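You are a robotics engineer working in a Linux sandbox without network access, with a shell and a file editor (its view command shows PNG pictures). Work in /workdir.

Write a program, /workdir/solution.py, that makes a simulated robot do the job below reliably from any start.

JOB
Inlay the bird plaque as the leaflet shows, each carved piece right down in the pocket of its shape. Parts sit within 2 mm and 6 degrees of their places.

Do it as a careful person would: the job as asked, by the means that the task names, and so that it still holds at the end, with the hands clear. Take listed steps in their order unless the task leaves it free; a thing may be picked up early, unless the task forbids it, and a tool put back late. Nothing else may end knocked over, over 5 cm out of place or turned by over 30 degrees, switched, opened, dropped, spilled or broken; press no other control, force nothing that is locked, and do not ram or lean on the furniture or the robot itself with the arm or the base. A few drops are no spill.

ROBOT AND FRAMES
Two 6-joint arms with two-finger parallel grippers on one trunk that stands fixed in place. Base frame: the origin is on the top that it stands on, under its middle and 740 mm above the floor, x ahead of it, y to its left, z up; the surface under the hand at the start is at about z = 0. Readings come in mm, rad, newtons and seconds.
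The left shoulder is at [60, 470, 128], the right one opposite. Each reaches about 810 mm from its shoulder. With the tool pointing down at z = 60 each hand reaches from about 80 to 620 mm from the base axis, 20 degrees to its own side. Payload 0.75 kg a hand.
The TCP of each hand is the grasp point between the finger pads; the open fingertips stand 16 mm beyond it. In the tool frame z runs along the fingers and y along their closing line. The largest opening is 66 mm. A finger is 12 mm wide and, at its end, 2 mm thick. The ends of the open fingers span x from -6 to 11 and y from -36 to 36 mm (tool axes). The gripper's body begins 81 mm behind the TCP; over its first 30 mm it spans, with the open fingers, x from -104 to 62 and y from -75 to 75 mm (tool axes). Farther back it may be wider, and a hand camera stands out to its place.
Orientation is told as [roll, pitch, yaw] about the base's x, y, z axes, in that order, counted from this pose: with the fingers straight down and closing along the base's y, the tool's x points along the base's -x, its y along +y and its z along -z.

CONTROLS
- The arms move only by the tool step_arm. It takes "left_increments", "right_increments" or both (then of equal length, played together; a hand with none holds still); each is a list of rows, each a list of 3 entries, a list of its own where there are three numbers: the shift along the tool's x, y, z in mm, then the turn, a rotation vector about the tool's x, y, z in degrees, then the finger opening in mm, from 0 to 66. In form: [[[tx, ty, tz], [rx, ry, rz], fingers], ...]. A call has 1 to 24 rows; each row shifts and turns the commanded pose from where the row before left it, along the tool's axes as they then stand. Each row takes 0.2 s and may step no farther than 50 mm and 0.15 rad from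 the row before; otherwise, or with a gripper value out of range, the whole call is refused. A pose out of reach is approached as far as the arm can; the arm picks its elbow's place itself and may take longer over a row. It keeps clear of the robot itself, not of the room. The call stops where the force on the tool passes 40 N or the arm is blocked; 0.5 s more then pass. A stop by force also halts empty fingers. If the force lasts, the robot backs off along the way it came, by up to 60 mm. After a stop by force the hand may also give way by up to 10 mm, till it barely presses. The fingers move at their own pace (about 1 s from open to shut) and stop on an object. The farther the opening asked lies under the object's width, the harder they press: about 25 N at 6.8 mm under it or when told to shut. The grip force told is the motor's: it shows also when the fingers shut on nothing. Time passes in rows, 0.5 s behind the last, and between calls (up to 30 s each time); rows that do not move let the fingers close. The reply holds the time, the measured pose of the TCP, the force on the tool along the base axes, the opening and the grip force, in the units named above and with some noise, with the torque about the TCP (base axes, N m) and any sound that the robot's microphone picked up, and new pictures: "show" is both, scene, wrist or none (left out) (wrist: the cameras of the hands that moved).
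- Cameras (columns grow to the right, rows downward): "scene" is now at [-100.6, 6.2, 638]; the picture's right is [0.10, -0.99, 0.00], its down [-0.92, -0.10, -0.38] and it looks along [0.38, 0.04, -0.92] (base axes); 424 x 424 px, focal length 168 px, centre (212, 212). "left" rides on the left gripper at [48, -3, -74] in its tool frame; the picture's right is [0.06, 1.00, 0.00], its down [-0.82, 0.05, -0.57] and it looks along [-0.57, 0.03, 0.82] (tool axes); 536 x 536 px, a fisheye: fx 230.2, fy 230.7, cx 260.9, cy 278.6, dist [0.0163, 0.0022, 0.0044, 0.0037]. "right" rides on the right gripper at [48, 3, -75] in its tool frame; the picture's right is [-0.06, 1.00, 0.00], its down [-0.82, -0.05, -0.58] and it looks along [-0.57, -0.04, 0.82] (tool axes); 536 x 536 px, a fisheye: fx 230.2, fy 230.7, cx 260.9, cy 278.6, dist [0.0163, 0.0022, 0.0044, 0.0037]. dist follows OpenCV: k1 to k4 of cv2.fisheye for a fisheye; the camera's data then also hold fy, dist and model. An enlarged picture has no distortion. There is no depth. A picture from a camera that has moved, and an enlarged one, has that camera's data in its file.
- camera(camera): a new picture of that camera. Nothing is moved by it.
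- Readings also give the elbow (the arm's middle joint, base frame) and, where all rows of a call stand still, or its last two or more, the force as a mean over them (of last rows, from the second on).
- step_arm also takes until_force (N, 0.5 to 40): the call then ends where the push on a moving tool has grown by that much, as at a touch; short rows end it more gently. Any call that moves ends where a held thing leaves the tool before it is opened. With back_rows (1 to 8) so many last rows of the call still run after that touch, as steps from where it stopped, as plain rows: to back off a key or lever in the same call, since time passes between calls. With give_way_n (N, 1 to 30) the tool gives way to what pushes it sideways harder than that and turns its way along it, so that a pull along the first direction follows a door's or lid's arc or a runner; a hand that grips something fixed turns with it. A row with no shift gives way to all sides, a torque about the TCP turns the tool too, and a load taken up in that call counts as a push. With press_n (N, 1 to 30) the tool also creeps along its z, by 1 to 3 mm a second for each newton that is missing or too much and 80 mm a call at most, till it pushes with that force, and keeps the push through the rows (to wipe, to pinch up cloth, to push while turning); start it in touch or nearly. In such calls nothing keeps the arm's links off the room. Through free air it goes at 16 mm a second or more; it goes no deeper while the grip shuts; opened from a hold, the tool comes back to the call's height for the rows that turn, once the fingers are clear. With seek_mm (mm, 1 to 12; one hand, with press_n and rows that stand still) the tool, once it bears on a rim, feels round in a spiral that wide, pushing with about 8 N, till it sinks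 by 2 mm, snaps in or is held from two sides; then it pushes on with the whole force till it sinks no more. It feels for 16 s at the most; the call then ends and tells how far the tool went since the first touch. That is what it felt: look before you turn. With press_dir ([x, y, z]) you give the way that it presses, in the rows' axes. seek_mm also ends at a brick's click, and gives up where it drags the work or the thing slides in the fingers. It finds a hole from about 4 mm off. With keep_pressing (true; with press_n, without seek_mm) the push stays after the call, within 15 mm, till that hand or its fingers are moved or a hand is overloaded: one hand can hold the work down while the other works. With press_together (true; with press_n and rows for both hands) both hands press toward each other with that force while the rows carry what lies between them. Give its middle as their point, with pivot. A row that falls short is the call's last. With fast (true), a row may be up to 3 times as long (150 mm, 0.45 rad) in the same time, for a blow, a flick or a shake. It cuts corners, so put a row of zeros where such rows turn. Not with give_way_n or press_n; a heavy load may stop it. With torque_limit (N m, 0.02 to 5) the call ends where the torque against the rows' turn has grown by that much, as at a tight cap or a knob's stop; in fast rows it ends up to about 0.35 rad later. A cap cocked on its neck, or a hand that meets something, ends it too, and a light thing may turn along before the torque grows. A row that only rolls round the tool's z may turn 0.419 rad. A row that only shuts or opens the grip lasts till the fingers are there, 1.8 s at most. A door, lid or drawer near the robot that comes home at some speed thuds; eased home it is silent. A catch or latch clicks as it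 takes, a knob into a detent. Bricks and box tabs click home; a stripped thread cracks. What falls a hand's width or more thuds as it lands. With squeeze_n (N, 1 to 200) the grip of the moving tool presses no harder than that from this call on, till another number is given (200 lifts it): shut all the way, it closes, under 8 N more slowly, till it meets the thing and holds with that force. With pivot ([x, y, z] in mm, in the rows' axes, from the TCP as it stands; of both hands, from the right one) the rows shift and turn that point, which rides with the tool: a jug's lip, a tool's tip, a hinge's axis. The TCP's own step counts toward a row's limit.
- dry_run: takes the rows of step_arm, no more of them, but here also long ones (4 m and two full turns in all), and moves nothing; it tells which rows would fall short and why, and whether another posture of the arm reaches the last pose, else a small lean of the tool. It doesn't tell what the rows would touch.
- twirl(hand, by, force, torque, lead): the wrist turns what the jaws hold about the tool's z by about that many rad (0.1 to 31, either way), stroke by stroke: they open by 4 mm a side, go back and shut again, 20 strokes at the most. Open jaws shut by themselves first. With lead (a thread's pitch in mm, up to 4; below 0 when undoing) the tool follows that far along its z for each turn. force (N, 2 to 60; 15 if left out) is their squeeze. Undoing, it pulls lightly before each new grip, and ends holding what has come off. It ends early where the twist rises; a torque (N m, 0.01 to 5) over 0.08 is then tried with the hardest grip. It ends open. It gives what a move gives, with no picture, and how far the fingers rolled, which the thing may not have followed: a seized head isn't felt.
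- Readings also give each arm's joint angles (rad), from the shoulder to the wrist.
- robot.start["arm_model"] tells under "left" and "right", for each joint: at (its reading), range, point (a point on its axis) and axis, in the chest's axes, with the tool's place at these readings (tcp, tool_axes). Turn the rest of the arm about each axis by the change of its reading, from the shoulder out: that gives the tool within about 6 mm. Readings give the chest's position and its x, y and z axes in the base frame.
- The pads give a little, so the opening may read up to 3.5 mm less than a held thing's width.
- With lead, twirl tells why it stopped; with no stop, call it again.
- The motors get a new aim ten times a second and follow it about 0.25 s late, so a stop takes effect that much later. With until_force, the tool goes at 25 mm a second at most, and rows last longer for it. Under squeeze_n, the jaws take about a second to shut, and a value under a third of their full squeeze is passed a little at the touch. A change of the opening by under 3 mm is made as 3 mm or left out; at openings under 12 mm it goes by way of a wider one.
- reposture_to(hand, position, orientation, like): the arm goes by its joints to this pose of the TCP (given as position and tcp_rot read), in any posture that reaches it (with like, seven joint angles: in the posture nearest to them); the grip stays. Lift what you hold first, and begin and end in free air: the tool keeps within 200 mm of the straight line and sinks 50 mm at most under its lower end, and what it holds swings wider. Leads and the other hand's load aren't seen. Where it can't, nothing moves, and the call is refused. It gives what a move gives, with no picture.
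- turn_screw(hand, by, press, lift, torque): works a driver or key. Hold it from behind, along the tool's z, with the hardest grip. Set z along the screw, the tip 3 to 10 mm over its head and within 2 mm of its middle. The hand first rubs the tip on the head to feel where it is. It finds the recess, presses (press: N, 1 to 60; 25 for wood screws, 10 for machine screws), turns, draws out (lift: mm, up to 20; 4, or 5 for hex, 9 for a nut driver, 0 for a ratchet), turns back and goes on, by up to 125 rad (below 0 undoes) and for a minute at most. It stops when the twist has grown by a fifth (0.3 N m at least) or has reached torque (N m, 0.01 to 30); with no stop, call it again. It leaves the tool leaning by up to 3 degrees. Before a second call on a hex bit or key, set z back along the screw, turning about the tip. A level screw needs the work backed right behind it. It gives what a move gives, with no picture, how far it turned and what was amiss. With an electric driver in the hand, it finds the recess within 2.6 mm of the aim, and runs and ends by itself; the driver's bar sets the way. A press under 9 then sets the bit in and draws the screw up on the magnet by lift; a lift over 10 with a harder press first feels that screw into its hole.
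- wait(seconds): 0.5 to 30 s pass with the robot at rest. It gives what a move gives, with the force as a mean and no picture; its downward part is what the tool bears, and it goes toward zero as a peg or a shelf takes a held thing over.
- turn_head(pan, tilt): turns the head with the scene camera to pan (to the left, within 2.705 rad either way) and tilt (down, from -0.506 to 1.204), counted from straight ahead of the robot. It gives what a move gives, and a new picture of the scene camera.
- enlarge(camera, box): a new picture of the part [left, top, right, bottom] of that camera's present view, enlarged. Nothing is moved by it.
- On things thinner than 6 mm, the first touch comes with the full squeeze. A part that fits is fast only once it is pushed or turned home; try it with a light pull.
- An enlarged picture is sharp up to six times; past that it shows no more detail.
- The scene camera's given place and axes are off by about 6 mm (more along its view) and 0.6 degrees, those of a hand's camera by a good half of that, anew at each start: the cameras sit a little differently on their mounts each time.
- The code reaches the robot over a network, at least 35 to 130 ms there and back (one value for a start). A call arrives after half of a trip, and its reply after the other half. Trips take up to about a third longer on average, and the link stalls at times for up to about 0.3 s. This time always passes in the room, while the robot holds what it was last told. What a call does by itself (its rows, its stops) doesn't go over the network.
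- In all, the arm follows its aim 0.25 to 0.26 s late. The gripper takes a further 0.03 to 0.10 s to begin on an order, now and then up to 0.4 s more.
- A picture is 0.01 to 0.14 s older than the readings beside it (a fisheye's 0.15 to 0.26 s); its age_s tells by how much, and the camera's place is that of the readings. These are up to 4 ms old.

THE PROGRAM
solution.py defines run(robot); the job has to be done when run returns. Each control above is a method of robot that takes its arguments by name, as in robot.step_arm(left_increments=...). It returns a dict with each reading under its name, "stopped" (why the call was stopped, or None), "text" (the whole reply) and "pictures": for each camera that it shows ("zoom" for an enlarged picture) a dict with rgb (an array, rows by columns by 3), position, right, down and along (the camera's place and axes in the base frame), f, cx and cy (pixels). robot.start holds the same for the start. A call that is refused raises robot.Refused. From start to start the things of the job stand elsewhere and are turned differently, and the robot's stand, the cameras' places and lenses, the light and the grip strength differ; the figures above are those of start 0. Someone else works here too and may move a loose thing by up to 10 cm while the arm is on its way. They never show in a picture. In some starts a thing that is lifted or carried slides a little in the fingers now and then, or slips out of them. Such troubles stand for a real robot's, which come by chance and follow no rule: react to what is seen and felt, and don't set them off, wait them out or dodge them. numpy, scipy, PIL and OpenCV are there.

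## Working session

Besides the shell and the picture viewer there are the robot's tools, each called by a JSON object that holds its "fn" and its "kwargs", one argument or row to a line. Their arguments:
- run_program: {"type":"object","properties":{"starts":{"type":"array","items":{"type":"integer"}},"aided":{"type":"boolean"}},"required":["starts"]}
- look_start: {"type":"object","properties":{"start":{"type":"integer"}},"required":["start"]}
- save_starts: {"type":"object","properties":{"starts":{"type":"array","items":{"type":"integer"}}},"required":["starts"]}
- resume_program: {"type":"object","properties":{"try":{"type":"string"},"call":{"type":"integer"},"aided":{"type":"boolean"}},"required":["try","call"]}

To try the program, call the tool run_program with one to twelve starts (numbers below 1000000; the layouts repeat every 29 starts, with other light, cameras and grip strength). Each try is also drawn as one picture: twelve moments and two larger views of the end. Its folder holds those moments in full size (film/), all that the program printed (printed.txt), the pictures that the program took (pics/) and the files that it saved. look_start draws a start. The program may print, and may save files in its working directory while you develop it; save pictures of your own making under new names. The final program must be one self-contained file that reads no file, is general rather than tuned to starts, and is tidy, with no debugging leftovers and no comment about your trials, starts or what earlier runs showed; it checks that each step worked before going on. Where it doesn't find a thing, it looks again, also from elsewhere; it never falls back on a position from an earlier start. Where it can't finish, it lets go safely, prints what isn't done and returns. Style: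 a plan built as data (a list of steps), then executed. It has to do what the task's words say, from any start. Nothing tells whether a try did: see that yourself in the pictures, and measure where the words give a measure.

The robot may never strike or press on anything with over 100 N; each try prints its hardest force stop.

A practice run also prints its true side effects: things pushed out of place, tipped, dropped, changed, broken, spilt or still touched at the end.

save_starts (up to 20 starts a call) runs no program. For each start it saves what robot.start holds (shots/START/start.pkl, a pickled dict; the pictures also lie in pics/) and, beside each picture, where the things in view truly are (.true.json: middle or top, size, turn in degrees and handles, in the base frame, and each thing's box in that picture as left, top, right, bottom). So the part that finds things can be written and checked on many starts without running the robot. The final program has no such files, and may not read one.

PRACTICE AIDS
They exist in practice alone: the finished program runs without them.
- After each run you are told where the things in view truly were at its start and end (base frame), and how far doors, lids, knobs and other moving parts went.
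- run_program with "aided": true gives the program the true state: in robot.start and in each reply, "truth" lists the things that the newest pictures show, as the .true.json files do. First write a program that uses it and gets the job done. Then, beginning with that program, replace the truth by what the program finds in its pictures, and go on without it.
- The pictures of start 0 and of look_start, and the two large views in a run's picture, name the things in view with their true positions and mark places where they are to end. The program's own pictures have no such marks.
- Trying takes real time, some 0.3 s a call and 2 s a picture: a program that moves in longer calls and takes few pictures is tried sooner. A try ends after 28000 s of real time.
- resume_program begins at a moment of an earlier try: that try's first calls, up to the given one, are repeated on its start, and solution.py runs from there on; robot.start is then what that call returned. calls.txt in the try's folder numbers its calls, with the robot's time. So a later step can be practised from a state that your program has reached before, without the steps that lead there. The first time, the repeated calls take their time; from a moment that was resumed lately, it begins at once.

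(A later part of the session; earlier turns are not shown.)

```bash
cd /workdir; cat src/c_vision.py
```

```text
# ----------------------------------------------------------------------------- seeing

CHROMA = (2.5, 1.5, 1.0)
CONVINCING = 0.82


class View:
    """A picture with its camera: a pinhole, or a fisheye when it has distortion terms."""

    def __init__(self, picture):
        self.rgb = picture["rgb"]
        self.size = self.rgb.shape[0]
        left, _, right = np.linalg.svd(np.column_stack([picture[k] for k in ("right", "down", "along")]))
        self.pose = pose(picture["position"])
        self.pose[:3, :3] = left @ right
        self.focal = np.array([picture["f"], picture.get("fy", picture["f"])], float)
        self.centre = np.array([picture["cx"], picture["cy"]]) - 0.5
        self.dist = picture.get("dist")

    def _stretch(self, angle):
        return 1 + angle ** 2 * np.polyval(self.dist[::-1], angle ** 2)

    def project(self, points):
        """Pixels of points given in the camera's frame."""
        if self.dist is None:
            return points[..., :2] / np.maximum(points[..., 2:], 1e-3) * self.focal + self.centre
        spread = np.hypot(points[..., 0], points[..., 1]) + 1e-9
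        angle = np.arctan2(spread, points[..., 2])
        return points[..., :2] * (angle * self._stretch(angle) / spread)[..., None] * self.focal + self.centre

    def normals(self, edges):
        """Unit steps in the picture to the left of the edges."""
        tangents = unit(self.project(edges.points + 0.05 * edges.directions) - self.project(edges.points))
        return tangents[:, ::-1] * (1, -1)

    def box(self, point, half):
        """The square of pixels that takes in this many mm round a point in the camera's frame."""
        depth = point[2] if self.dist is None else norm(point)
        reach = int(np.clip(half * self.focal[0] / depth, self.size / 12 + 1, self.size / 3))
        column, row = np.clip(self.project(point), reach, self.size - reach).astype(int).tolist()
        return [column - reach, row - reach, column + reach, row + reach]

    def shows(self, pixels, margin=3):
        inside = ((pixels > margin) & (pixels < self.size - 1 - margin)).all(-1)
        if self.dist is not None:
            inside &= norm(pixels - self.centre, axis=-1) < 0.49 * self.size - margin
        return inside

    def smooth(self):
        return cv2.GaussianBlur(self.rgb.astype(np.float32), (0, 0), 0.6 if self.dist is not None else 0.9)

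    def sample(self, pixels):
        return np.stack([map_coordinates(self.smooth[..., k], [pixels[..., 1], pixels[..., 0]],
                                         order=1, mode="nearest") for k in range(3)], -1)


@dataclass
class Fit:
    """A model's pose in the camera's frame, and how well the picture bears it out."""
    pose: np.ndarray
    support: float
    count: int


def measure_edges(view, edges, reach):
    """Looks across each edge (camera frame) for a step in the picture, up to reach pixels away.

    Gives their normals in the picture, the pixels of the best steps and the weight that each deserves.
    """
    pixels = view.project(edges.points)
    normals = view.normals(edges)
    tangents = normals[:, ::-1] * (-1, 1)
    step = 0.5 if reach < 8 else 1.0
    offsets = np.arange(-reach - step, reach + 1.5 * step, step)
    lines = pixels[:, None] + offsets[:, None] * normals[:, None]
    colours = sum(view.sample(lines + side * tangents[:, None]) for side in (-1, 0, 1)) / 3
    slope = np.gradient(colours, step, axis=1)
    level = colours.mean(1) + 25
    signed = (slope * (edges.rise * level.mean(1, keepdims=True) / level)[:, None]).sum(2)
    strength = np.where(edges.rise.any(1)[:, None], signed, norm(slope, axis=2))
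    before, here, after = strength[:, :-2], strength[:, 1:-1], strength[:, 2:]
    contrast = here / (colours[:, 1:-1].mean(2) + 25)
    merit = np.where((here >= before) & (here > after), np.sqrt(np.maximum(contrast, 0)), 0)
    best = (merit * np.exp(-0.7 * (offsets[1:-1] / reach) ** 2)).argmax(1)
    before, here, after, merit = (a[np.arange(len(best)), best] for a in (before, here, after, merit))
    shift = offsets[1:-1][best] + step * 0.5 * (before - after) / np.minimum(before - 2 * here + after, -1e-6)
    weights = np.clip((merit ** 2 - 0.015) / 0.035, 0, 1)
    return normals, pixels + np.clip(shift, -reach - 1, reach + 1)[:, None] * normals, weights


def shown_edges(view, model, frame, hidden):
    """The model's edges (camera frame) that are in view, and the share of a vote that each point has."""
    edges = model.edges(inv(frame)[:3, 3]).moved(frame)
    edges = edges[view.shows(view.project(edges.points)) & (edges.points[:, 2] > 5)]
    if hidden is not None:
        edges = edges[~hidden(edges.points)]
    if len(edges) < 12:
        return edges[:0], np.zeros(0)
    gaps = norm(np.diff(view.project(edges.points), axis=0), axis=1)
    return edges, np.clip(np.minimum(np.append(gaps, gaps[-1]), np.append(gaps[0], gaps)) / 3, 0, 1)


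def judge(view, model, frame, hidden=None):
    """How many of the model's edges are the clearest ones near their places in the view."""
    edges, votes = shown_edges(view, model, frame, hidden)
    if not len(edges):
        return Fit(frame, 0.0, 0)
    _, targets, weights = measure_edges(view, edges, 4.0)
    agreeing = votes[(norm(targets - view.project(edges.points), axis=1) < 1.1) & (weights > 0.15)].sum()
    return Fit(frame, agreeing / votes.sum(), int(agreeing))


def fit_edges(view, model, start, reaches, trust, hidden=None):
    """Moves a model from its start pose (camera frame) until its edges lie on those in the view.

    reaches: how far to search in each round, in mm at the model.
    trust: how far the start may be off, in shift and in turn, or for each of the model's six axes.
    hidden: tells which points (camera frame) something else covers.
    """
    stiffness = np.diag(1 / np.square(np.repeat(trust, 6 // len(trust))))
    noise = 0.375 if view.dist is not None else 0.675
    centre = pose(model.middle)
    current = start @ centre
    for reach in reaches:
        edges, votes = shown_edges(view, model, current @ inv(centre), hidden)
        if not len(edges):
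            break
        pixels = max(reach * view.focal[0] / norm(current[:3, 3]), 2.0)
        normals, targets, weights = measure_edges(view, edges, pixels)
        points = carry(inv(current), edges.points)
        for softness in (0.6, 0.4, 0.25, 0.2):
            placed = carry(current, points)
            here = view.project(placed)
            errors = ((here - targets) * normals).sum(1)
            slide = np.column_stack([((view.project(placed + 0.01 * axis) - here) * normals).sum(1) / 0.01
                                     for axis in current[:3, :3].T])
            jacobian = np.hstack([slide, np.cross(points, slide)])
            scale = max(softness * pixels, noise)
            weight = votes * weights / (1 + (errors / scale) ** 2) ** 2 / (3 * scale ** 2)
            away = inv(start @ centre) @ current
            hessian = stiffness + jacobian.T @ (jacobian * weight[:, None])
            gradient = stiffness @ np.concatenate([away[:3, 3], turn_of(away)]) + jacobian.T @ (weight * errors)
            change = -np.linalg.solve(hessian, gradient)
            current = current @ pose(change[:3], change[3:])
    return judge(view, model, current @ inv(centre), hidden)


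def best_fit(view, model, starts, reaches, trust, hidden=None, enough=1.0):
    """The best of the fits from these starts (base frame). It ends at one with enough support."""
    best = None
    for start in starts:
        fit = fit_edges(view, model, inv(view.pose) @ start, reaches, trust, hidden)
        if best is None or fit.support > best.support + 0.01:
            best = fit
        if best.support > enough:
            break
    return best


def improve(view, model, fit, reaches, trust, hidden):
    """A fit that does not convince is tried again from all round it."""
    if fit.support > CONVINCING:
        return fit
    steps = [pose(sign * reaches[0] * axis) for axis in np.eye(3) for sign in (1, -1)]
    steps += [flat_pose(0, 0, 0, sign * reaches[0] / model.radius) for sign in (1, -1)]
    other = best_fit(view, model, [view.pose @ fit.pose @ step for step in steps], reaches, trust, hidden, CONVINCING)
    return other if other.support > fit.support + 0.03 else fit


class Overhead:
    """A square of a level plane as a view shows it, redrawn as seen from straight above."""

    def __init__(self, view, centre, half, cell, hidden=None):
        self.eye, self.cell = view.pose[:3, 3], cell
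        count = 2 * int(half / cell) + 1
        self.corner = np.array(centre, float) - cell * (count // 2) * np.array([1, 1, 0])
        cells = np.stack(np.meshgrid(np.arange(count), np.arange(count)), -1).reshape(-1, 2)
        points = carry(inv(view.pose), self.place(cells))
        pixels = view.project(points)
        seen = view.shows(pixels) & (points[:, 2] > 0)
        if hidden is not None:
            seen &= ~hidden(points)
        self.seen = seen.reshape(count, count)
        blur = 0.4 * cell * view.focal[0] / norm(self.eye - centre)
        picture = cv2.GaussianBlur(view.rgb.astype(np.float32), (0, 0), max(blur, 0.3))
        picture = cv2.remap(picture, pixels.reshape(count, count, 2).astype(np.float32), None, cv2.INTER_LINEAR)
        red, green, blue = np.log(5 + picture).transpose(2, 0, 1)
        self.colour = np.dstack([red - green, blue - green, green])

    def place(self, cells):
        return self.corner + at_height(np.atleast_2d(cells) * self.cell, 0)

    def ridges(self):
        """For each of eight directions, how clear an edge runs that way at each cell."""
        weighted = self.colour * np.float32(CHROMA)
        along_x, along_y = (cv2.Sobel(weighted, -1, *order) / 8 for order in ((1, 0), (0, 1)))
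        inner = cv2.erode(self.seen.astype(np.uint8), np.ones((3, 3), np.uint8)) > 0
        maps = []
        for angle in np.arange(8) * np.pi / 8:
            across = norm(along_y * np.cos(angle) - along_x * np.sin(angle), axis=2)
            along = norm(along_x * np.cos(angle) + along_y * np.sin(angle), axis=2)
            clear = np.maximum(across - along, 0)
            clear = clear / (clear + 0.04)
            clear[~inner] = clear[inner].mean() if inner.any() else 0
            maps.append(cv2.GaussianBlur(clear.astype(np.float32), (0, 0), 0.9))
        return np.array(maps)

    def spots(self, tint, radius, count):
        """The likeliest patches of this colour, on wood or on walnut, as (likeness, middle)."""
        if not self.seen.any():
            return []
        colour = np.where(self.seen[..., None], self.colour, np.median(self.colour[self.seen], 0))
        coarse = max(1, round(8 / self.cell))
        ground = median_filter(colour[::coarse, ::coarse], (15, 15, 1), mode="reflect")
        contrast = colour - cv2.resize(ground, colour.shape[:2])
        likeness = np.maximum(resemblance(contrast, tint), 0.8 * resemblance(contrast, np.subtract(tint, WALNUT)))
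        likeness = cv2.GaussianBlur(likeness.astype(np.float32), (0, 0), 0.4 * radius / self.cell)
        peaks = np.argwhere((likeness == maximum_filter(likeness, int(radius / self.cell) | 1)) & (likeness > 0.2))
        peaks = peaks[np.argsort(-likeness[tuple(peaks.T)])[:count]]
        return [(likeness[tuple(peak)], self.place(peak[::-1])[0]) for peak in peaks]

    def match(self, model, centre, span, yaws, scales=(1,)):
        """The model's best upright pose at each yaw near the centre, best first, as (score, pose)."""
        reach = int(span / self.cell)
        pad = reach + int(1.5 * model.radius / self.cell) + 20
        windows = sliding_window_view(np.pad(self.ridges, ((0, 0), (pad, pad), (pad, pad))),
                                      (2 * reach + 1, 2 * reach + 1), (1, 2))
        middle = np.round((centre[:2] - self.corner[:2]) / self.cell)
        top = self.place(middle)[0]
        results = []
        for yaw in yaws:
            frame = flat_pose(*top[:2], top[2] - model.height, yaw)
            edges = model.edges(carry(inv(frame), self.eye)).moved(frame)
            edges = edges[::max(1, len(edges) // 150)]
            flat = sight_at(edges.points, self.eye, top[2]) - top
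            heading = sight_at(edges.points + edges.directions, self.eye, top[2]) - top - flat
            way = np.round(np.arctan2(heading[:, 1], heading[:, 0]) * 8 / np.pi).astype(int) % 8
            best = (-1,)
            for scale in scales:
                cells = np.round(middle + scale * flat[:, :2] / self.cell).astype(int) + pad - reach
                cells = np.clip(cells, 0, windows.shape[1] - 1)
                scores = windows[way, cells[:, 1], cells[:, 0]].mean(0)
                if scores.max() > best[0]:
                    shift = np.array(np.unravel_index(scores.argmax(), scores.shape))[::-1] - reach
                    best = scores.max(), self.eye + (self.place(middle + shift)[0] - self.eye) / scale
            results.append((best[0], flat_pose(*best[1][:2], best[1][2] - model.height, yaw)))
        return sorted(results, key=lambda result: -result[0])


def resemblance(contrast, tint):
    """From 0 to 1: how well colour contrasts agree with the one expected. Brightness counts least."""
    weights = np.array([1, 1, 0.4])
    tint = np.asarray(tint) * weights
    return np.exp(-(norm(contrast * weights - tint, axis=-1) / (0.5 * norm(tint) + 0.02)) ** 2)


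def distinct(matches, count):
    """The poses of the best matches whose yaws differ clearly."""
    kept = []
    for score, frame in matches:
        if score > 0.75 * matches[0][0] and all(abs(wrap(yaw_of(frame) - yaw_of(k))) > 25 * DEG for k in kept):
            kept.append(frame)
    return kept[:count]
```

```bash
cd /workdir; cat src/d_arms.py src/e_table.py
```

```text
# ----------------------------------------------------------------------------- the arms

SIDES = {"left": 1, "right": -1}
TOOL_DOWN = pose(turn=(0, np.pi, 0))
SHOULDER = np.array([60.0, 470.0, 128.0])
UPPER_ARM, FOREARM, WRIST = 305.94, 300.0, 200.0
REACH = 598.0
WIDEST = 66.0
# How far each joint's aim has to lead, at the least, before friction lets the joint follow.
SLACK = np.array([0.0035, 0.010, 0.008, 0.002, 0.0025, 0.005])
USUAL_OFFSETS = np.array([0.015, 0.01, 0.01, 0.04, 0.04, 0.04, 10, 10])


def shoulder_of(side):
    return SHOULDER * (1, SIDES[side], 1)


def joints_of(side, tool):
    """Heading, lean of the upper arm, bend of the elbow, and the wrist's roll, pitch and twist."""
    wrist = tool[:3, 3] - WRIST * tool[:3, 2] - shoulder_of(side)
    span = min(norm(wrist), UPPER_ARM + FOREARM)
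    heading = np.arctan2(wrist[1], wrist[0])
    rise = np.arctan2(norm(wrist[:2]), wrist[2])
    upper = rise - np.arccos(np.clip((UPPER_ARM ** 2 + span ** 2 - FOREARM ** 2) / (2 * UPPER_ARM * span), -1, 1))
    fore = rise + np.arccos(np.clip((FOREARM ** 2 + span ** 2 - UPPER_ARM ** 2) / (2 * FOREARM * span), -1, 1))
    hand = (pose(turn=(0, -fore, 0)) @ pose(turn=(0, 0, -heading)) @ tool)[:3, :3]
    return np.array([heading, upper, fore - upper, np.arctan2(hand[1, 2], hand[0, 2]),
                     np.arccos(np.clip(hand[2, 2], -1, 1)), np.arctan2(hand[2, 1], -hand[2, 0])])


def tool_of(side, joints):
    heading, upper, bend, roll, pitch, twist = joints
    return (pose(shoulder_of(side), (0, 0, heading)) @ pose(turn=(0, upper, 0))
            @ pose((0, 0, UPPER_ARM), (0, bend, 0)) @ pose((0, 0, FOREARM), (0, 0, roll))
            @ pose(turn=(0, pitch, 0)) @ pose((0, 0, WRIST), (0, 0, twist)))


def within_reach(side, tool):
    """The pose, drawn level toward the shoulder as far as the arm would otherwise fall short."""
    wrist = tool[:3, 3] - WRIST * tool[:3, 2] - shoulder_of(side)
    excess = norm(wrist[:2]) - np.sqrt(max(REACH ** 2 - wrist[2] ** 2, 0))
    return pose(-max(excess, 0) * unit(wrist * (1, 1, 0))) @ tool


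def corrected(side, reading, offsets):
    """Where the tool is at this reading, given the offsets of six joints and of the shoulder's x and y."""
    return pose((*offsets[6:], 0)) @ tool_of(side, joints_of(side, reading) + offsets[:6])


def reading_for(side, tool, offsets):
    """The reading at which the tool is at this pose, or as near to it as the arm reaches."""
    joints = joints_of(side, within_reach(side, pose((*-offsets[6:], 0)) @ tool))
    return within_reach(side, tool_of(side, joints - offsets[:6]))


def glide(start, end, stride):
    """Poses along a straight line, the start left out, that are small enough steps for a row."""
    turn = turn_of(inv(start) @ end)
    count = max(1, int(np.ceil(max(norm(end[:3, 3] - start[:3, 3]) / stride, norm(turn) / 0.12))))
    return [between(start, end, step / count) for step in range(1, count + 1)]


def swing(side, start, end, stride):
    """Poses from start to end that follow the joints, while the height changes evenly."""
    first, last = joints_of(side, start), joints_of(side, end)
    poses = [start]
    for share in np.linspace(0, 1, 13)[1:]:
        tool = tool_of(side, first + share * (last - first))
        tool[2, 3] = start[2, 3] + share * (end[2, 3] - start[2, 3])
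        poses.append(tool)
    lengths = np.cumsum([0] + [max(norm(a[:3, 3] - b[:3, 3]) / stride, norm(turn_of(inv(a) @ b)) / 0.12)
                               for a, b in zip(poses, poses[1:])])
    count = max(1, int(np.ceil(lengths[-1])))
    path = []
    for place in np.interp(np.arange(1, count + 1) / count * lengths[-1], lengths, np.arange(13)):
        index = min(int(place), 11)
        path.append(between(poses[index], poses[index + 1], place - index))
    return path


class Hand:
    """One arm: what it was last told, what it reads, and its camera.

    tool and aim are the reading and the command, both corrected by the arm's offsets.
    """

    def __init__(self, robot, side):
        self.robot, self.side = robot, side
        self.offsets, self.lead = np.zeros(8), np.zeros(6)
        self.note(robot.start)
        self.command, self.opening = self.reading, WIDEST
        self.lens = View(robot.start["pictures"][side])
        self.camera = self.told_camera = inv(self.reading) @ self.lens.pose
        self.held = None
        self.parked = False
        self.knocks = 0

    @property
    def tool(self):
        return corrected(self.side, self.reading, self.offsets)

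    @property
    def aim(self):
        return corrected(self.side, self.command, self.offsets)

    def note(self, reply):
        self.reply = reply #dbg
        self.reading = pose(reply[self.side + "_position"])
        self.reading[:3, :3] = (Rotation.from_euler("xyz", reply[self.side + "_tcp_rot"]).as_matrix()
                                @ TOOL_DOWN[:3, :3])
        self.width = reply[self.side + "_gripper_width"]

    def play(self, aims, opening=None):
        """Leads the tool through these poses, one to a row. Tells whether nothing stopped it."""
        if opening is not None:
            self.opening = float(np.clip(opening, 0, WIDEST))
        self.parked = False
        lead = joints_of(self.side, self.command) - joints_of(self.side, self.reading) - self.lead
        commands = [reading_for(self.side, aim, self.offsets) for aim in aims]
        for first in range(0, len(commands), 24):
            path = [self.command] + commands[first:first + 24]
            steps = [inv(start) @ end for start, end in zip(path, path[1:])]
            rows = [[step[:3, 3].tolist(), (turn_of(step) / DEG).tolist(), self.opening] for step in steps]
            reply = self.robot.step_arm(**{self.side + "_increments": rows})
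            self.note(reply)
            self.command = path[-1]
            if reply["stopped"] or "out of reach" in reply["text"]:
                print("STOP", self.side, reply["stopped"], np.round((self.aim - self.tool)[:3, 3])) #dbg
                self.knocks += "force" in (reply["stopped"] or "")
                self.command, self.lead = self.reading, np.zeros(6)
                return False
            if norm(self.command[:3, 3] - self.reading[:3, 3]) > 35:
                print("STOP lag", self.side, np.round((self.aim - self.tool)[:3, 3])) #dbg
                return False
        self.lead = np.clip(joints_of(self.side, self.command) - joints_of(self.side, self.reading) - lead,
                            -SLACK, SLACK)
        return True

    def travel(self, goal, height, opening=None):
        """Rises to the height, swings over the goal and comes down to it."""
        up, over = (raised(tool, max(0, height - tool[2, 3])) for tool in (self.aim, goal))
        path = glide(self.aim, up, 20) + swing(self.side, up, over, 35) + glide(over, goal, 20)
        return self.play(path + [goal], opening)

    def shift(self, height, opening=None):
        """Moves straight up by this much, or down."""
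        goal = raised(self.aim, height)
        return self.play(glide(self.aim, goal, 10) + [goal], opening)

    def park(self):
        """Goes up and aside, out of the scene camera's view and the other hand's way. Tells whether it did."""
        sign = SIDES[self.side]
        goal = flat_pose(340, 330 * sign, 270, -0.4 * sign) @ TOOL_DOWN
        self.shift(max(0, 70 - self.tool[2, 3]))
        self.parked = any(self.travel(goal, height, WIDEST) for height in (130, 200, 100))
        return self.parked

    def nudge(self, goal, opening=None):
        """One correction of the reading toward the goal, with each joint's slack taken up."""
        need = joints_of(self.side, goal) - joints_of(self.side, self.tool)
        slack = (np.sign(need) * SLACK - self.lead) * np.clip(np.abs(need) / 0.001 - 0.5, 0, 1)
        aim = tool_of(self.side, joints_of(self.side, self.aim) + 0.85 * need + slack)
        return self.play(glide(self.aim, aim, 8) + [aim], opening)

    def settle(self, goal, tolerance, tries=5, opening=None):
        """Brings the reading to the goal. Tells whether nothing stopped the arm."""
        for _ in range(tries):
            if not self.nudge(goal, opening):
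                return False
            if apart(self.tool, goal) < tolerance:
                break
        return True

    def look(self, point=None, half=None):
        """A picture from this hand: the whole of it, or a square round a point in the base frame.

        The view's pose is the camera's as the fingertips have shown it to sit on the hand.
        """
        if point is None:
            picture = self.robot.camera(camera=self.side)["pictures"][self.side]
        else:
            box = self.lens.box(carry(inv(self.tool @ self.camera), point), half)
            picture = self.robot.enlarge(camera=self.side, box=box)["pictures"]["zoom"]
        view = View(picture)
        view.pose = self.tool @ self.camera
        return view

    def covers(self, points):
        """Which points (camera frame) lie behind the fingers."""
        return Fingers(self.width).hides(carry(self.camera, points), self.camera[:3, 3])

    def calibrate_arm(self, sightings, frame):
        """Finds the offsets by which sightings, as (reading, pose in the tool's frame), show a thing at this pose."""
        def errors(offsets):
            offs = [inv(corrected(self.side, reading, offsets)) @ frame @ inv(seen) for reading, seen in sightings]
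            return np.concatenate([np.append(off[:3, 3], turn_of(off) / (0.4 * DEG)) for off in offs]
                                  + [offsets / USUAL_OFFSETS])

        self.offsets = least_squares(errors, self.offsets, x_scale=USUAL_OFFSETS, loss="soft_l1").x
        print("offsets", self.side, (self.offsets[:6] / DEG).round(1), self.offsets[6:].round(1), errors(self.offsets)[:-8].round(1).tolist()) #dbg

    def calibrate_camera(self):
        """Finds how the camera sits on the hand from where it sees the fingertips. Tells whether it did."""
        fingers = Fingers(self.width)
        view = self.look(carry(self.tool, (3, 0, 10)), 50)
        edges = fingers.edges(None).moved(inv(self.told_camera))
        outward = 4 * view.normals(edges) * np.sign(edges.rise[:, 1:2])
        shifts = np.array(list(itertools.product(range(-9, 10), range(-9, 10), np.arange(-15, 16, 2.5))))
        pixels = np.round(view.project(edges.points + shifts[:, None])[None] + [[outward], [-outward]]).astype(int)
        pixels = np.clip(pixels, 0, view.size - 1)
        beside, within = np.log(view.smooth[..., 0] + 10)[pixels[..., 1], pixels[..., 0]]
        best = shifts[np.clip(beside - within, 0, 0.4).mean(1).argmax()]
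        fit = fit_edges(view, fingers, pose(best) @ inv(self.told_camera), (2, 1, 0.6), (3, 0.004))
        print("calibrate", self.side, round(fit.support, 2), np.round((inv(fit.pose) - self.told_camera)[:3, 3], 1)) #dbg
        if fit.support > 0.6:
            self.camera = inv(fit.pose)
        return fit.support > 0.6

# ----------------------------------------------------------------------------- what lies on the table

SURVEY_TILES = ((280, 290), (310, 20), (290, -260))
UPRIGHT = (5, 5, 5, 0.01, 0.01, 0.2)
LEANING = (5, 5, 5, 0.06, 0.06, 0.2)


@dataclass(eq=False)
class Loose:
    """A piece that lies about: its pose in the base frame, and how sure the sighting was."""
    kind: str
    frame: np.ndarray
    merit: float = 1.0


def yaws_of(kind, step):
    return [0.0] if kind == "berry" else np.arange(0, 360, step) * DEG


def slid(frame, eye, model, z):
    """The pose moved along the line of sight until the model's foot is at this height."""
    top = sight_at(carry(frame, [(0, 0, model.height)]), eye, z + model.height)[0]
    return flat_pose(*top[:2], z, yaw_of(frame))


def footprint(frame, model):
    return carry(frame, at_height(model.outline, 0))[:, :2]


class Table:
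    """The plaque, the trays and the loose pieces as they were last seen."""

    def __init__(self, robot):
        self.robot = robot
        self.lens = View(robot.start["pictures"]["scene"])
        self.plaque = Plaque()
        self.frame = None
        self.trays, self.loose, self.mistaken = [], [], []

    def look(self, point, half):
        box = self.lens.box(carry(inv(self.lens.pose), point), half)
        return View(self.robot.enlarge(camera="scene", box=box)["pictures"]["zoom"])

    def survey(self, recheck):
        """Looks the table over with the scene camera; to recheck is to look at the inlaid pieces too."""
        views = [self.look((*tile, 20), 245) for tile in SURVEY_TILES]
        self.trays = [self.find_tray(views[index], SURVEY_TILES[index]) for index in (0, 2)]
        self.frame, self.loose = None, []
        self.find_plaque(views[1], SURVEY_TILES[1], UPRIGHT)
        if recheck and self.frame is not None:
            self.check_inlaid()
        self.admit([piece for view, tile in zip(views, SURVEY_TILES)
                    for piece in self.find_pieces(view, tile, UPRIGHT)])

    def missing(self):
        """How many pieces of each kind the empty pockets need beyond those known to lie about."""
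        needed = Counter(kind_of(pocket) for pocket in POCKETS if pocket not in self.plaque.filled)
        return needed - Counter(piece.kind for piece in self.loose)

    def admit(self, sightings):
        """Takes the surest sightings that do not overlap, as many as there are pieces missing."""
        for piece in sorted(sightings, key=lambda piece: -piece.merit):
            middle = piece.frame[None, :2, 3]
            taken = [footprint(frame, model) for frame, model in self.pieces()]
            taken += [footprint(other.frame, PIECES[other.kind]) for other in self.mistaken
                      if other.kind == piece.kind and piece.merit < 0.25]
            if self.missing()[piece.kind] and all(depth_inside(outline, middle)[0] < -3 for outline in taken):
                self.loose.append(piece)
        print("survey", None if self.frame is None else (self.frame[:2, 3].round(), round(yaw_of(self.frame) / DEG)), [t[:2, 3].round() for t in self.trays], [(p.kind, p.frame[:3, 3].round().tolist(), round(float(p.merit), 2)) for p in self.loose], self.missing()) #dbg

    def find_plaque(self, view, tile, trust, hidden=None):
        centre = np.array([*tile, PLAQUE_HEIGHT])
        overhead = Overhead(view, centre, 300, 3, hidden)
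        matches = overhead.match(self.plaque, centre, 180, np.arange(0, 360, 3) * DEG)
        fit = best_fit(view, self.plaque, distinct(matches, 4), (6, 3, 1.5), trust, hidden)
        note("survey", view, self.plaque, fit, hidden) #dbg
        if fit.support > 0.55:
            self.frame = slid(view.pose @ fit.pose, view.pose[:3, 3], self.plaque, 0)

    def check_inlaid(self):
        """Marks as doubtful the pockets whose pieces no longer show where they were left."""
        view = self.look(carry(self.frame, Plaque.middle), 150)
        fit = best_fit(view, self.plaque, [self.frame], (6, 3, 1.5, 1), UPRIGHT)
        note("inlaid", view, self.plaque, fit) #dbg
        for pocket, frame in self.plaque.inlaid.items():
            shown = judge(view, PIECES[kind_of(pocket)], fit.pose @ frame, self.plaque.cover(pocket, fit.pose))
            print("  inlaid", pocket, round(shown.support, 2), shown.count) #dbg
            if shown.support < 0.6:
                self.plaque.doubtful.add(pocket)

    @staticmethod
    def find_tray(view, tile):
        centre = np.array([*tile, Tray.height])
        return Overhead(view, centre, 300, 3).match(Tray(), centre, 150, np.arange(-30, 31, 2) * DEG)[0][1]

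    def find_pieces(self, view, tile, trust, hidden=None):
        overhead = Overhead(view, (*tile, 23), 240, 1.25, hidden)
        for kind in self.missing():
            model = PIECES[kind]
            for likeness, spot in overhead.spots(TINTS[kind], min(model.radius, 25), 12):
                matches = overhead.match(model, spot, 0.4 * model.radius + 3, yaws_of(kind, 10))
                if matches[0][0] > 0.4:
                    fit = best_fit(view, model, distinct(matches, 2), (3, 1.5), trust, hidden)
                    if fit.support > 0.7:
                        frame = self.grounded(view.pose @ fit.pose, view.pose[:3, 3], model)
                        print('   cand', kind, frame[:3, 3].round(), '%.2f %.2f %.2f' % (fit.support, matches[0][0], likeness)) #dbg
                        yield Loose(kind, frame, fit.support ** 2 * matches[0][0] * likeness ** 0.5)

    def grounded(self, frame, eye, model):
        """A piece's pose, slid along the line of sight onto whatever it stands on."""
        grounds = [(tray, Tray, TRAY_FLOOR) for tray in self.trays]
        if self.frame is not None:
            grounds.insert(0, (self.frame, Plaque, PLAQUE_HEIGHT))
        for ground, shape, z in grounds:
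            resting = slid(frame, eye, model, z)
            if depth_inside(footprint(ground, shape), resting[None, :2, 3])[0] > 0:
                return resting
        return slid(frame, eye, model, 0)

    def ground(self, point):
        """The height of the plaque, tray or table under a point."""
        grounds = [(self.frame, Plaque, PLAQUE_HEIGHT)] + [(tray, Tray, TRAY_FLOOR) for tray in self.trays]
        return next((z for frame, shape, z in grounds
                     if frame is not None and depth_inside(footprint(frame, shape), point[None, :2])[0] > 0), 0.0)

    def on_plaque(self, frame, margin=0):
        return depth_inside(footprint(self.frame, Plaque), frame[None, :2, 3])[0] > -margin

    def pieces(self, but=None, doubtful=True):
        """The pose and the model of every piece, loose or in a pocket."""
        sunk = {} if self.frame is None else self.plaque.filled if doubtful else self.plaque.inlaid
        return ([(self.frame @ frame, PIECES[kind_of(pocket)]) for pocket, frame in sunk.items()]
                + [(piece.frame, PIECES[piece.kind]) for piece in self.loose if piece is not but])

    def room(self, points, but=None):
        """How far each point (base frame) is from whatever reaches up to its height."""
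        room = np.full(len(points), 200.0)
        for frame, model in [(self.frame, self.plaque)] + self.pieces(but, doubtful=False):
            low = points[:, 2] < frame[2, 3] + model.height - 0.3
            if low.any():
                room[low] = np.minimum(room[low], -depth_inside(footprint(frame, model), points[low]))
        for tray in self.trays:
            to_rim = np.abs(depth_inside(footprint(tray, Tray), points) - 2.5) - 3
            room = np.where(points[:, 2] < Tray.height + 1, np.minimum(room, to_rim), room)
        return room
```

```bash
cd /workdir; cat src/f_planning.py src/h_job.py
```

```text
# ----------------------------------------------------------------------------- choosing hands and grips

TIP_HEIGHT = 7.0
TRAVEL_HEIGHT = 100.0
PICK_GAP, RELEASE_GAP = 16.0, 9.0
ROLL = 52 * DEG
HAND_CORNERS = np.array(list(itertools.product((-104, 62), (-75, 75), (-81, -111))) + [(68, 0, -62)], float)


@dataclass(eq=False)
class Grip:
    """A way to hold a piece: the tool's pose in the piece's frame, and the width between the pads."""
    tool: np.ndarray
    width: float
    cost: float
    failures: int = 0


def pinches(outline):
    """Where two pads meet an outline squarely, as (firmness, heading, middle, width)."""
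    rim = along_sides(outline, 0.25, 0)[0]
    found = []
    for heading in np.arange(0, 180, 2) * DEG:
        axes = pose(turn=(0, 0, heading))[:2, :2]
        along, across = (rim @ axes).T
        for offset in range(-10, 11, 2):
            under = np.abs(along - offset) < 5.5
            if not under.any():
                continue
            high, low = across[under].max(), across[under].min()
            first, second = along[under & (across > high - 0.35)], along[under & (across < low + 0.35)]
            overlap = min(first.max(), second.max()) - max(first.min(), second.min())
            firmness = overlap - 0.3 * abs(offset)
            if firmness > 2 and high - low < WIDEST - 14:
                found.append((firmness, heading, axes @ (offset, (high + low) / 2), high - low))
    kept = []
    for pinch in sorted(found, key=lambda pinch: -pinch[0]):
        if all(abs(np.sin(pinch[1] - other[1])) > 0.3 for other in kept):
            kept.append(pinch)
    return kept


@functools.cache
def grips_of(kind):
    """Each pinch, both ways round, with the hand upright or leaning about its closing line."""
    grips = []
    pad = pose((0, 0, 4) - Fingers.TIP)
    for firmness, heading, middle, width in pinches(PIECES[kind].outline)[:1 if kind == "berry" else 3]:
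        for turn, lean in itertools.product((0, np.pi), np.arange(-30, 31, 10) * DEG):
            z = TIP_HEIGHT + 5 * abs(np.sin(lean)) + 4 * np.cos(lean)
            tool = flat_pose(*middle, z, heading + turn) @ TOOL_DOWN @ pose(turn=(0, lean, 0)) @ pad
            grips.append(Grip(tool, width, (lean / (20 * DEG)) ** 2 - 0.15 * firmness))
    return grips


def turns_of(kind):
    """The turns that leave a piece as it was."""
    return [flat_pose(0, 0, 0, step * 15 * DEG) for step in range(24 if kind == "berry" else 1)]


def strain(side, tool, spare=1.0, headroom=28.0):
    """How awkward it is for an arm to come down to this pose; infinite where it must not.

    spare is the share of the usual margin that is kept for later corrections,
    and headroom how far the gripper's body has to stay above the fingertips.
    """
    corners = carry(tool, HAND_CORNERS)
    leaflet = (500 + 0.35 * corners[:, 2] - corners[:, 0]).min()
    bulk = np.vstack([corners, carry(tool, (0, 0, -WRIST))])
    to_post = np.hypot(np.maximum(bulk[:, 0], 0), bulk[:, 1])
    post = min(to_post.min(), to_post[-1] - 45, norm(bulk[:, :2] - shoulder_of(side)[:2], axis=1).min() - 80)
    if (leaflet < 8 * spare or post < 40 + 15 * spare or np.abs(corners[:, 1]).max() > 535 - 15 * spare
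            or corners[:, 2].min() < carry(tool, Fingers.TIP)[2] + headroom + 7 * spare):
        return np.inf
    cost = np.exp(-leaflet / 15)
    for stop, share in ((tool, spare), (raised(tool, max(25, TRAVEL_HEIGHT - tool[2, 3])), 0.3 * spare)):
        span = norm(stop[:3, 3] - WRIST * stop[:3, 2] - shoulder_of(side))
        _, upper, _, roll, pitch, twist = joints_of(side, stop)
        if (span > REACH - 12 * share or upper < 0.05 * share - 0.1 or abs(roll) > 1.2
                or not 0.3 < pitch < 2.17 - 0.1 * share or abs(twist) > 3.0 - 0.2 * share):
            return np.inf
        cost += np.exp((span - 586) / 20) + 0.04 * twist ** 2 + 0.3 * roll ** 2
    return cost


def crowding(table, tool, width, gap, but=None):
    """A cost for fingers that would come near other things."""
    spots = [(x, side * (width / 2 + out), 15) for x in (-3.5, 3.4, 10.3) for side in (1, -1)
             for out in (2, gap / 2 + 1, gap / 2 + 6)]
    return 0.25 * max(0.0, 5 - table.room(carry(tool, spots), but).min()) ** 2


def best_stop(table, side, kind, frame, grip, gap, but=None, spare=1.0):
    """The least cost of holding a piece at this pose with this grip, and the piece's pose for it."""
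    options = [(np.inf, frame)]
    for turn in turns_of(kind):
        tool = frame @ turn @ grip.tool
        cost = strain(side, tool, spare)
        if cost < np.inf:
            options.append((cost + crowding(table, tool, grip.width, gap, but), frame @ turn))
    return min(options, key=lambda option: option[0])


def choose_grip(table, piece, goal, detour):
    """The hand and grip that take a loose piece and, unless the detour is cheaper, bring it to the goal.

    Gives the cost, the side, the grip and the piece's pose to take it at.
    """
    options = [(np.inf, None, None, None)]
    for side, grip in itertools.product(SIDES, grips_of(piece.kind)):
        cost, frame = best_stop(table, side, piece.kind, piece.frame, grip, PICK_GAP, piece)
        if cost < np.inf:
            onward = best_stop(table, side, piece.kind, goal, grip, RELEASE_GAP, piece)[0]
            options.append((grip.cost + 2 * grip.failures + cost + min(onward, detour), side, grip, frame))
    return min(options, key=lambda option: option[0])


def choose_relay(table, side, held, goal):
    """Free places on the table where this hand can stand the held piece for a better grip, the best first."""
    kind, grip = held.kind, held.grip
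    spots = np.array(list(itertools.product(range(80, 221, 20), range(-160, 161, 20), [1.0])))
    room = table.room(spots) - PIECES[kind].radius
    stretch = np.max([norm(spots[:, :2] - shoulder_of(other)[:2], axis=1) for other in SIDES], 0)
    spots = spots[np.argsort(np.exp(-room / 12) * 12 + np.exp((stretch - 560) / 20) + np.exp((110 - spots[:, 0]) / 20))]
    onward = [(other, next_grip, next_grip.cost + best_stop(table, other, kind, goal, next_grip, RELEASE_GAP)[0])
              for other, next_grip in itertools.product(SIDES, grips_of(kind))]
    onward = sorted((option for option in onward if option[2] < np.inf), key=lambda option: option[2])[:8]
    options = []
    for count, spot in enumerate(spots):
        for yaw in yaws_of(kind, 15):
            cost, frame = best_stop(table, side, kind, flat_pose(*spot[:2], 0, yaw), grip, RELEASE_GAP)
            if cost < np.inf:
                later = [rest + best_stop(table, other, kind, frame, next_grip, PICK_GAP)[0]
                         for other, next_grip, rest in onward]
                options.append((cost + min(later + [30]), frame))
        if any(cost < 3 + count for cost, _ in options):
            break
    return [frame for _, frame in sorted(options, key=lambda option: option[0])]


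def choose_tumble(table, side, held, ways):
    """The tool's pose, rolled one of these ways, in which the held piece touches a free place; or None."""
    model = PIECES[held.kind]
    tips = [(x, sign * (held.planned.width / 2 + 2), Fingers.TIP[2]) for x in (-1.6, 8.5) for sign in (1, -1)]
    lowest = np.vstack([carry(held.frame, model.hull), tips])
    flanks = [(x, y, z) for x in range(-104, 63, 15) for y in (75, -75) for z in (-81, -110)]
    spots = np.array(list(itertools.product(range(90, 421, 30), range(-120, 361, 30)))) * (1, SIDES[side])
    spots = at_height(spots, [table.ground(spot) for spot in spots])
    spots = spots[spots[:, 2] < PLAQUE_HEIGHT]
    cramp = 12 * np.exp((model.radius + 15 - table.room(spots + (0, 0, 1))) / 12)
    cramp += [strain(side, pose(spot + (0, 0, 25)) @ TOOL_DOWN, 3.0) + np.exp((110 - spot[0]) / 20) for spot in spots]
    least, best = 60, None
    for index, way, yaw in itertools.product(np.argsort(cramp), ways, np.arange(0, 360, 15) * DEG):
        if cramp[index] + 1 > least:
            break
        tool = flat_pose(*spots[index], yaw) @ TOOL_DOWN @ pose(turn=(way * ROLL, 0, 0)) @ pose(-Fingers.TIP)
        tool = raised(tool, spots[index, 2] - carry(tool, lowest)[:, 2].min())
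        cost = cramp[index] + strain(side, tool, headroom=-30) + np.exp(-carry(tool, (0, 0, -WRIST))[0] / 40)
        if cost < least:
            body = carry(tool, flanks) - (0, 0, 8)
            cost += 20 * np.exp(-table.room(np.vstack([body, body - 30 * tool[:3, 2] * (1, 1, 0)])).min() / 8)
            if cost < least:
                least, best = cost, tool
    print("  tumble cost", round(least, 1)) #dbg
    return best


# ----------------------------------------------------------------------------- the job

# Where each hand looks from, in turn, for what the scene camera has missed.
LOOKOUTS = {"left": ((250, 300), (250, 60), (170, 200)), "right": ((250, -280), (250, -40), (170, -180))}


class Job:
    """The two hands, what is known of the table, and the steps of the plan.

    Each step makes one try and tells whether it is done; it raises Trouble where
    things are not as they were seen.
    """

    def __init__(self, robot):
        self.hands = {side: Hand(robot, side) for side in SIDES}
        self.table = Table(robot)
        self.plaque = self.table.plaque
        self.relays = Counter()
        self.surveyed = False

    def prepare(self, side):
        """Learns how far off this hand's readings are."""
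        hand = self.hands[side]
        self.find_plaque()
        self.clear_hands(but=hand)
        hand.park()
        calibrate(hand, self.table)
        return True

    def find_plaque(self):
        if self.table.frame is None:
            self.look_from_elsewhere(None)
        require(self.table.frame is not None, "the plaque is not to be seen")

    def look_over(self, recheck=False):
        self.clear_hands()
        self.table.survey(recheck)
        self.surveyed = True
        return self.table.frame is not None

    def inlay(self, pocket):
        """Brings a piece into this pocket, or as near to that as one grip can."""
        if pocket in self.plaque.inlaid:
            return True
        kind = kind_of(pocket)
        require(pocket != "wing" or "body" in self.plaque.inlaid, "the body is not inlaid")
        self.find_plaque()
        if not self.candidates(kind) and pocket not in self.plaque.filled:
            self.look_from_elsewhere(kind)
        goal = self.table.frame @ self.plaque.place_of(pocket)
        piece = self.inspect(pocket, goal) if pocket in self.plaque.filled else self.select(pocket, goal)
        if pocket not in self.plaque.inlaid:
            hand = self.fetch(piece, pocket, goal)
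            self.plaque.empty(pocket)
            check_held(hand)
            self.deliver(hand, pocket, goal)
        return pocket in self.plaque.inlaid

    def clear_hands(self, but=None):
        """Puts down what a hand still holds, and parks the hands."""
        for hand in self.hands.values():
            if hand is not but and not hand.parked:
                if holds(hand):
                    self.put_back(hand)
                hand.held = None
                require(hand.park(), f"the {hand.side} hand cannot get out of the way")

    def put_back(self, hand):
        """Stands the held piece where it came from, or on the table if that was on the plaque."""
        held = hand.held
        try:
            aside = self.table.on_plaque(held.origin) and choose_relay(self.table, hand.side, held, held.origin)
            set_down(hand, self.table, *((aside[0], 9) if aside else (held.origin, 3)))
        except Trouble:
            let_go(hand)

    def candidates(self, kind):
        return [piece for piece in self.table.loose if piece.kind == kind]

    def look_from_elsewhere(self, kind):
        """Searches with the hands' cameras for the plaque, or for a piece of this kind."""
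        table = self.table
        for side, places in LOOKOUTS.items():
            hand = self.hands[side]
            self.clear_hands(but=hand)
            for x, y in places:
                require(hand.travel(flat_pose(x, y, 190, 0) @ TOOL_DOWN, 190, WIDEST), "the hand was stopped")
                view, tile = hand.look(), (x + 20, y)
                if table.frame is None:
                    table.find_plaque(view, tile, LEANING, hand.covers)
                if table.frame is not None:
                    table.admit([piece for piece in table.find_pieces(view, tile, LEANING, hand.covers)
                                 if not table.on_plaque(piece.frame, 15)])
                    if kind is None or self.candidates(kind):
                        return

    def detour(self, pocket):
        """What it costs to stand a piece down on its way; this rises each time that it is done."""
        return 8 * 3 ** self.relays[pocket]

    def select(self, pocket, goal):
        """The loose piece to take next: one in the pocket's way, or else the handiest of its kind."""
        kind = kind_of(pocket)
        for piece in self.table.loose:
            gap = -depth_inside(footprint(goal, PIECES[kind]), footprint(piece.frame, PIECES[piece.kind])).max()
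            if gap < 4 and piece.merit > 0.25 and self.table.on_plaque(piece.frame):
                return piece
        pieces = self.candidates(kind)
        require(pieces, f"no {kind} is to be seen")
        surest = max(piece.merit for piece in pieces)
        return min((piece for piece in pieces if piece.merit > min(0.3, 0.6 * surest)),
                   key=lambda piece: choose_grip(self.table, piece, goal, self.detour(pocket))[0]
                   - 5 * self.table.on_plaque(piece.frame))

    def choose(self, piece, pocket, goal):
        """A hand for this piece, with the other out of its way, the grip and the pose to take it at."""
        cost, side, grip, frame = choose_grip(self.table, piece, goal, self.detour(pocket))
        require(cost < 150 + self.detour(pocket), f"the {piece.kind} is out of reach")
        print(" grip", side, round(cost, 1), round((np.pi - tilt_of(grip.tool)) / DEG), "width", round(grip.width), "at", frame[:3, 3].round()) #dbg
        self.clear_hands(but=self.hands[side])
        return self.hands[side], grip, frame

    def inspect(self, pocket, goal):
        """Takes a fresh look at a doubtful pocket. Gives the piece that is there."""
        kind = kind_of(pocket)
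        hand, grip, frame = self.choose(Loose(kind, goal), pocket, goal)
        require(hand.travel(raised(frame @ grip.tool, HOVER), TRAVEL_HEIGHT, WIDEST), "the hand was stopped")
        seen = sight_plaque(hand, self.plaque, self.table.frame)
        frame = seen @ inv(self.table.frame) @ frame
        require(hand.settle(frame @ raised(grip.tool, 28), 3.0, 3), "the hand was stopped")
        found = check_seated(hand, self.plaque, pocket, seen)
        if found is None:
            found = search_piece(hand, kind, frame)
        if found is None or (inv(frame) @ found)[2, 3] < -3.5 - 10 * (pocket == "wing"):
            self.plaque.empty(pocket)
            raise Trouble(f"the {kind} is not in its pocket")
        found = self.table.frame @ inv(seen) @ found
        return Loose(kind, flat_pose(*found[:3, 3], yaw_of(found)))

    def fetch(self, piece, pocket, goal):
        """Takes the piece. Gives the hand that has it."""
        for _ in range(3):
            hand, grip, frame = self.choose(piece, pocket, goal)
            pick(hand, self.table, piece, grip, frame)
            if hand.held:
                return hand
        raise Trouble(f"it is not clear how the {piece.kind} lies")

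    def deliver(self, hand, pocket, goal):
        """Puts the held piece into the pocket, or where it can be taken with a better grip."""
        held = hand.held
        cost, frame = best_stop(self.table, hand.side, held.kind, goal, held.grip, RELEASE_GAP, spare=0.4)
        if held.kind == kind_of(pocket) and cost < self.detour(pocket) + 4:
            seen = insert(hand, self.table, frame)
            let_go(hand)
            self.plaque.filled[pocket] = self.plaque.place_of(pocket)
            self.plaque.doubtful.add(pocket)
            check_seated(hand, self.plaque, pocket, seen)
        else:
            self.relays[pocket] += 1
            aside = choose_relay(self.table, hand.side, held, goal)
            require(aside, f"there is no place to stand the {held.kind}")
            print(" relay", aside[0][:3, 3].round()) #dbg
            set_down(hand, self.table, aside[0], 9)


# Each step: what to do, to which pocket, and how often to try. The pockets are taken in the leaflet's
# order; then the plaque is looked over, and whatever is not in order is done again.
PLAN = ([(Job.prepare, (side,), 2) for side in SIDES]
        + [(Job.inlay, (pocket,), 10) for pocket in POCKETS]
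        + [(Job.look_over, (True,), 2)]
        + [(Job.inlay, (pocket,), 4) for pocket in POCKETS])


def run(robot):
    job = Job(robot)
    for action, arguments, tries in PLAN:
        print("=====", *arguments) #dbg
        for _ in range(tries):
            if sum(hand.knocks for hand in job.hands.values()) > 5:
                break
            try:
                if not job.surveyed:
                    job.look_over()
                if action(job, *arguments):
                    break
            except (Trouble, robot.Refused) as trouble:
                print(f"Looking again: {trouble}.")
                job.surveyed = False
    job.clear_hands()
    missing = [pocket for pocket in POCKETS if pocket not in job.plaque.inlaid]
    print("Not done: " + ", ".join(missing) if missing else "Done: every piece is inlaid.")
```

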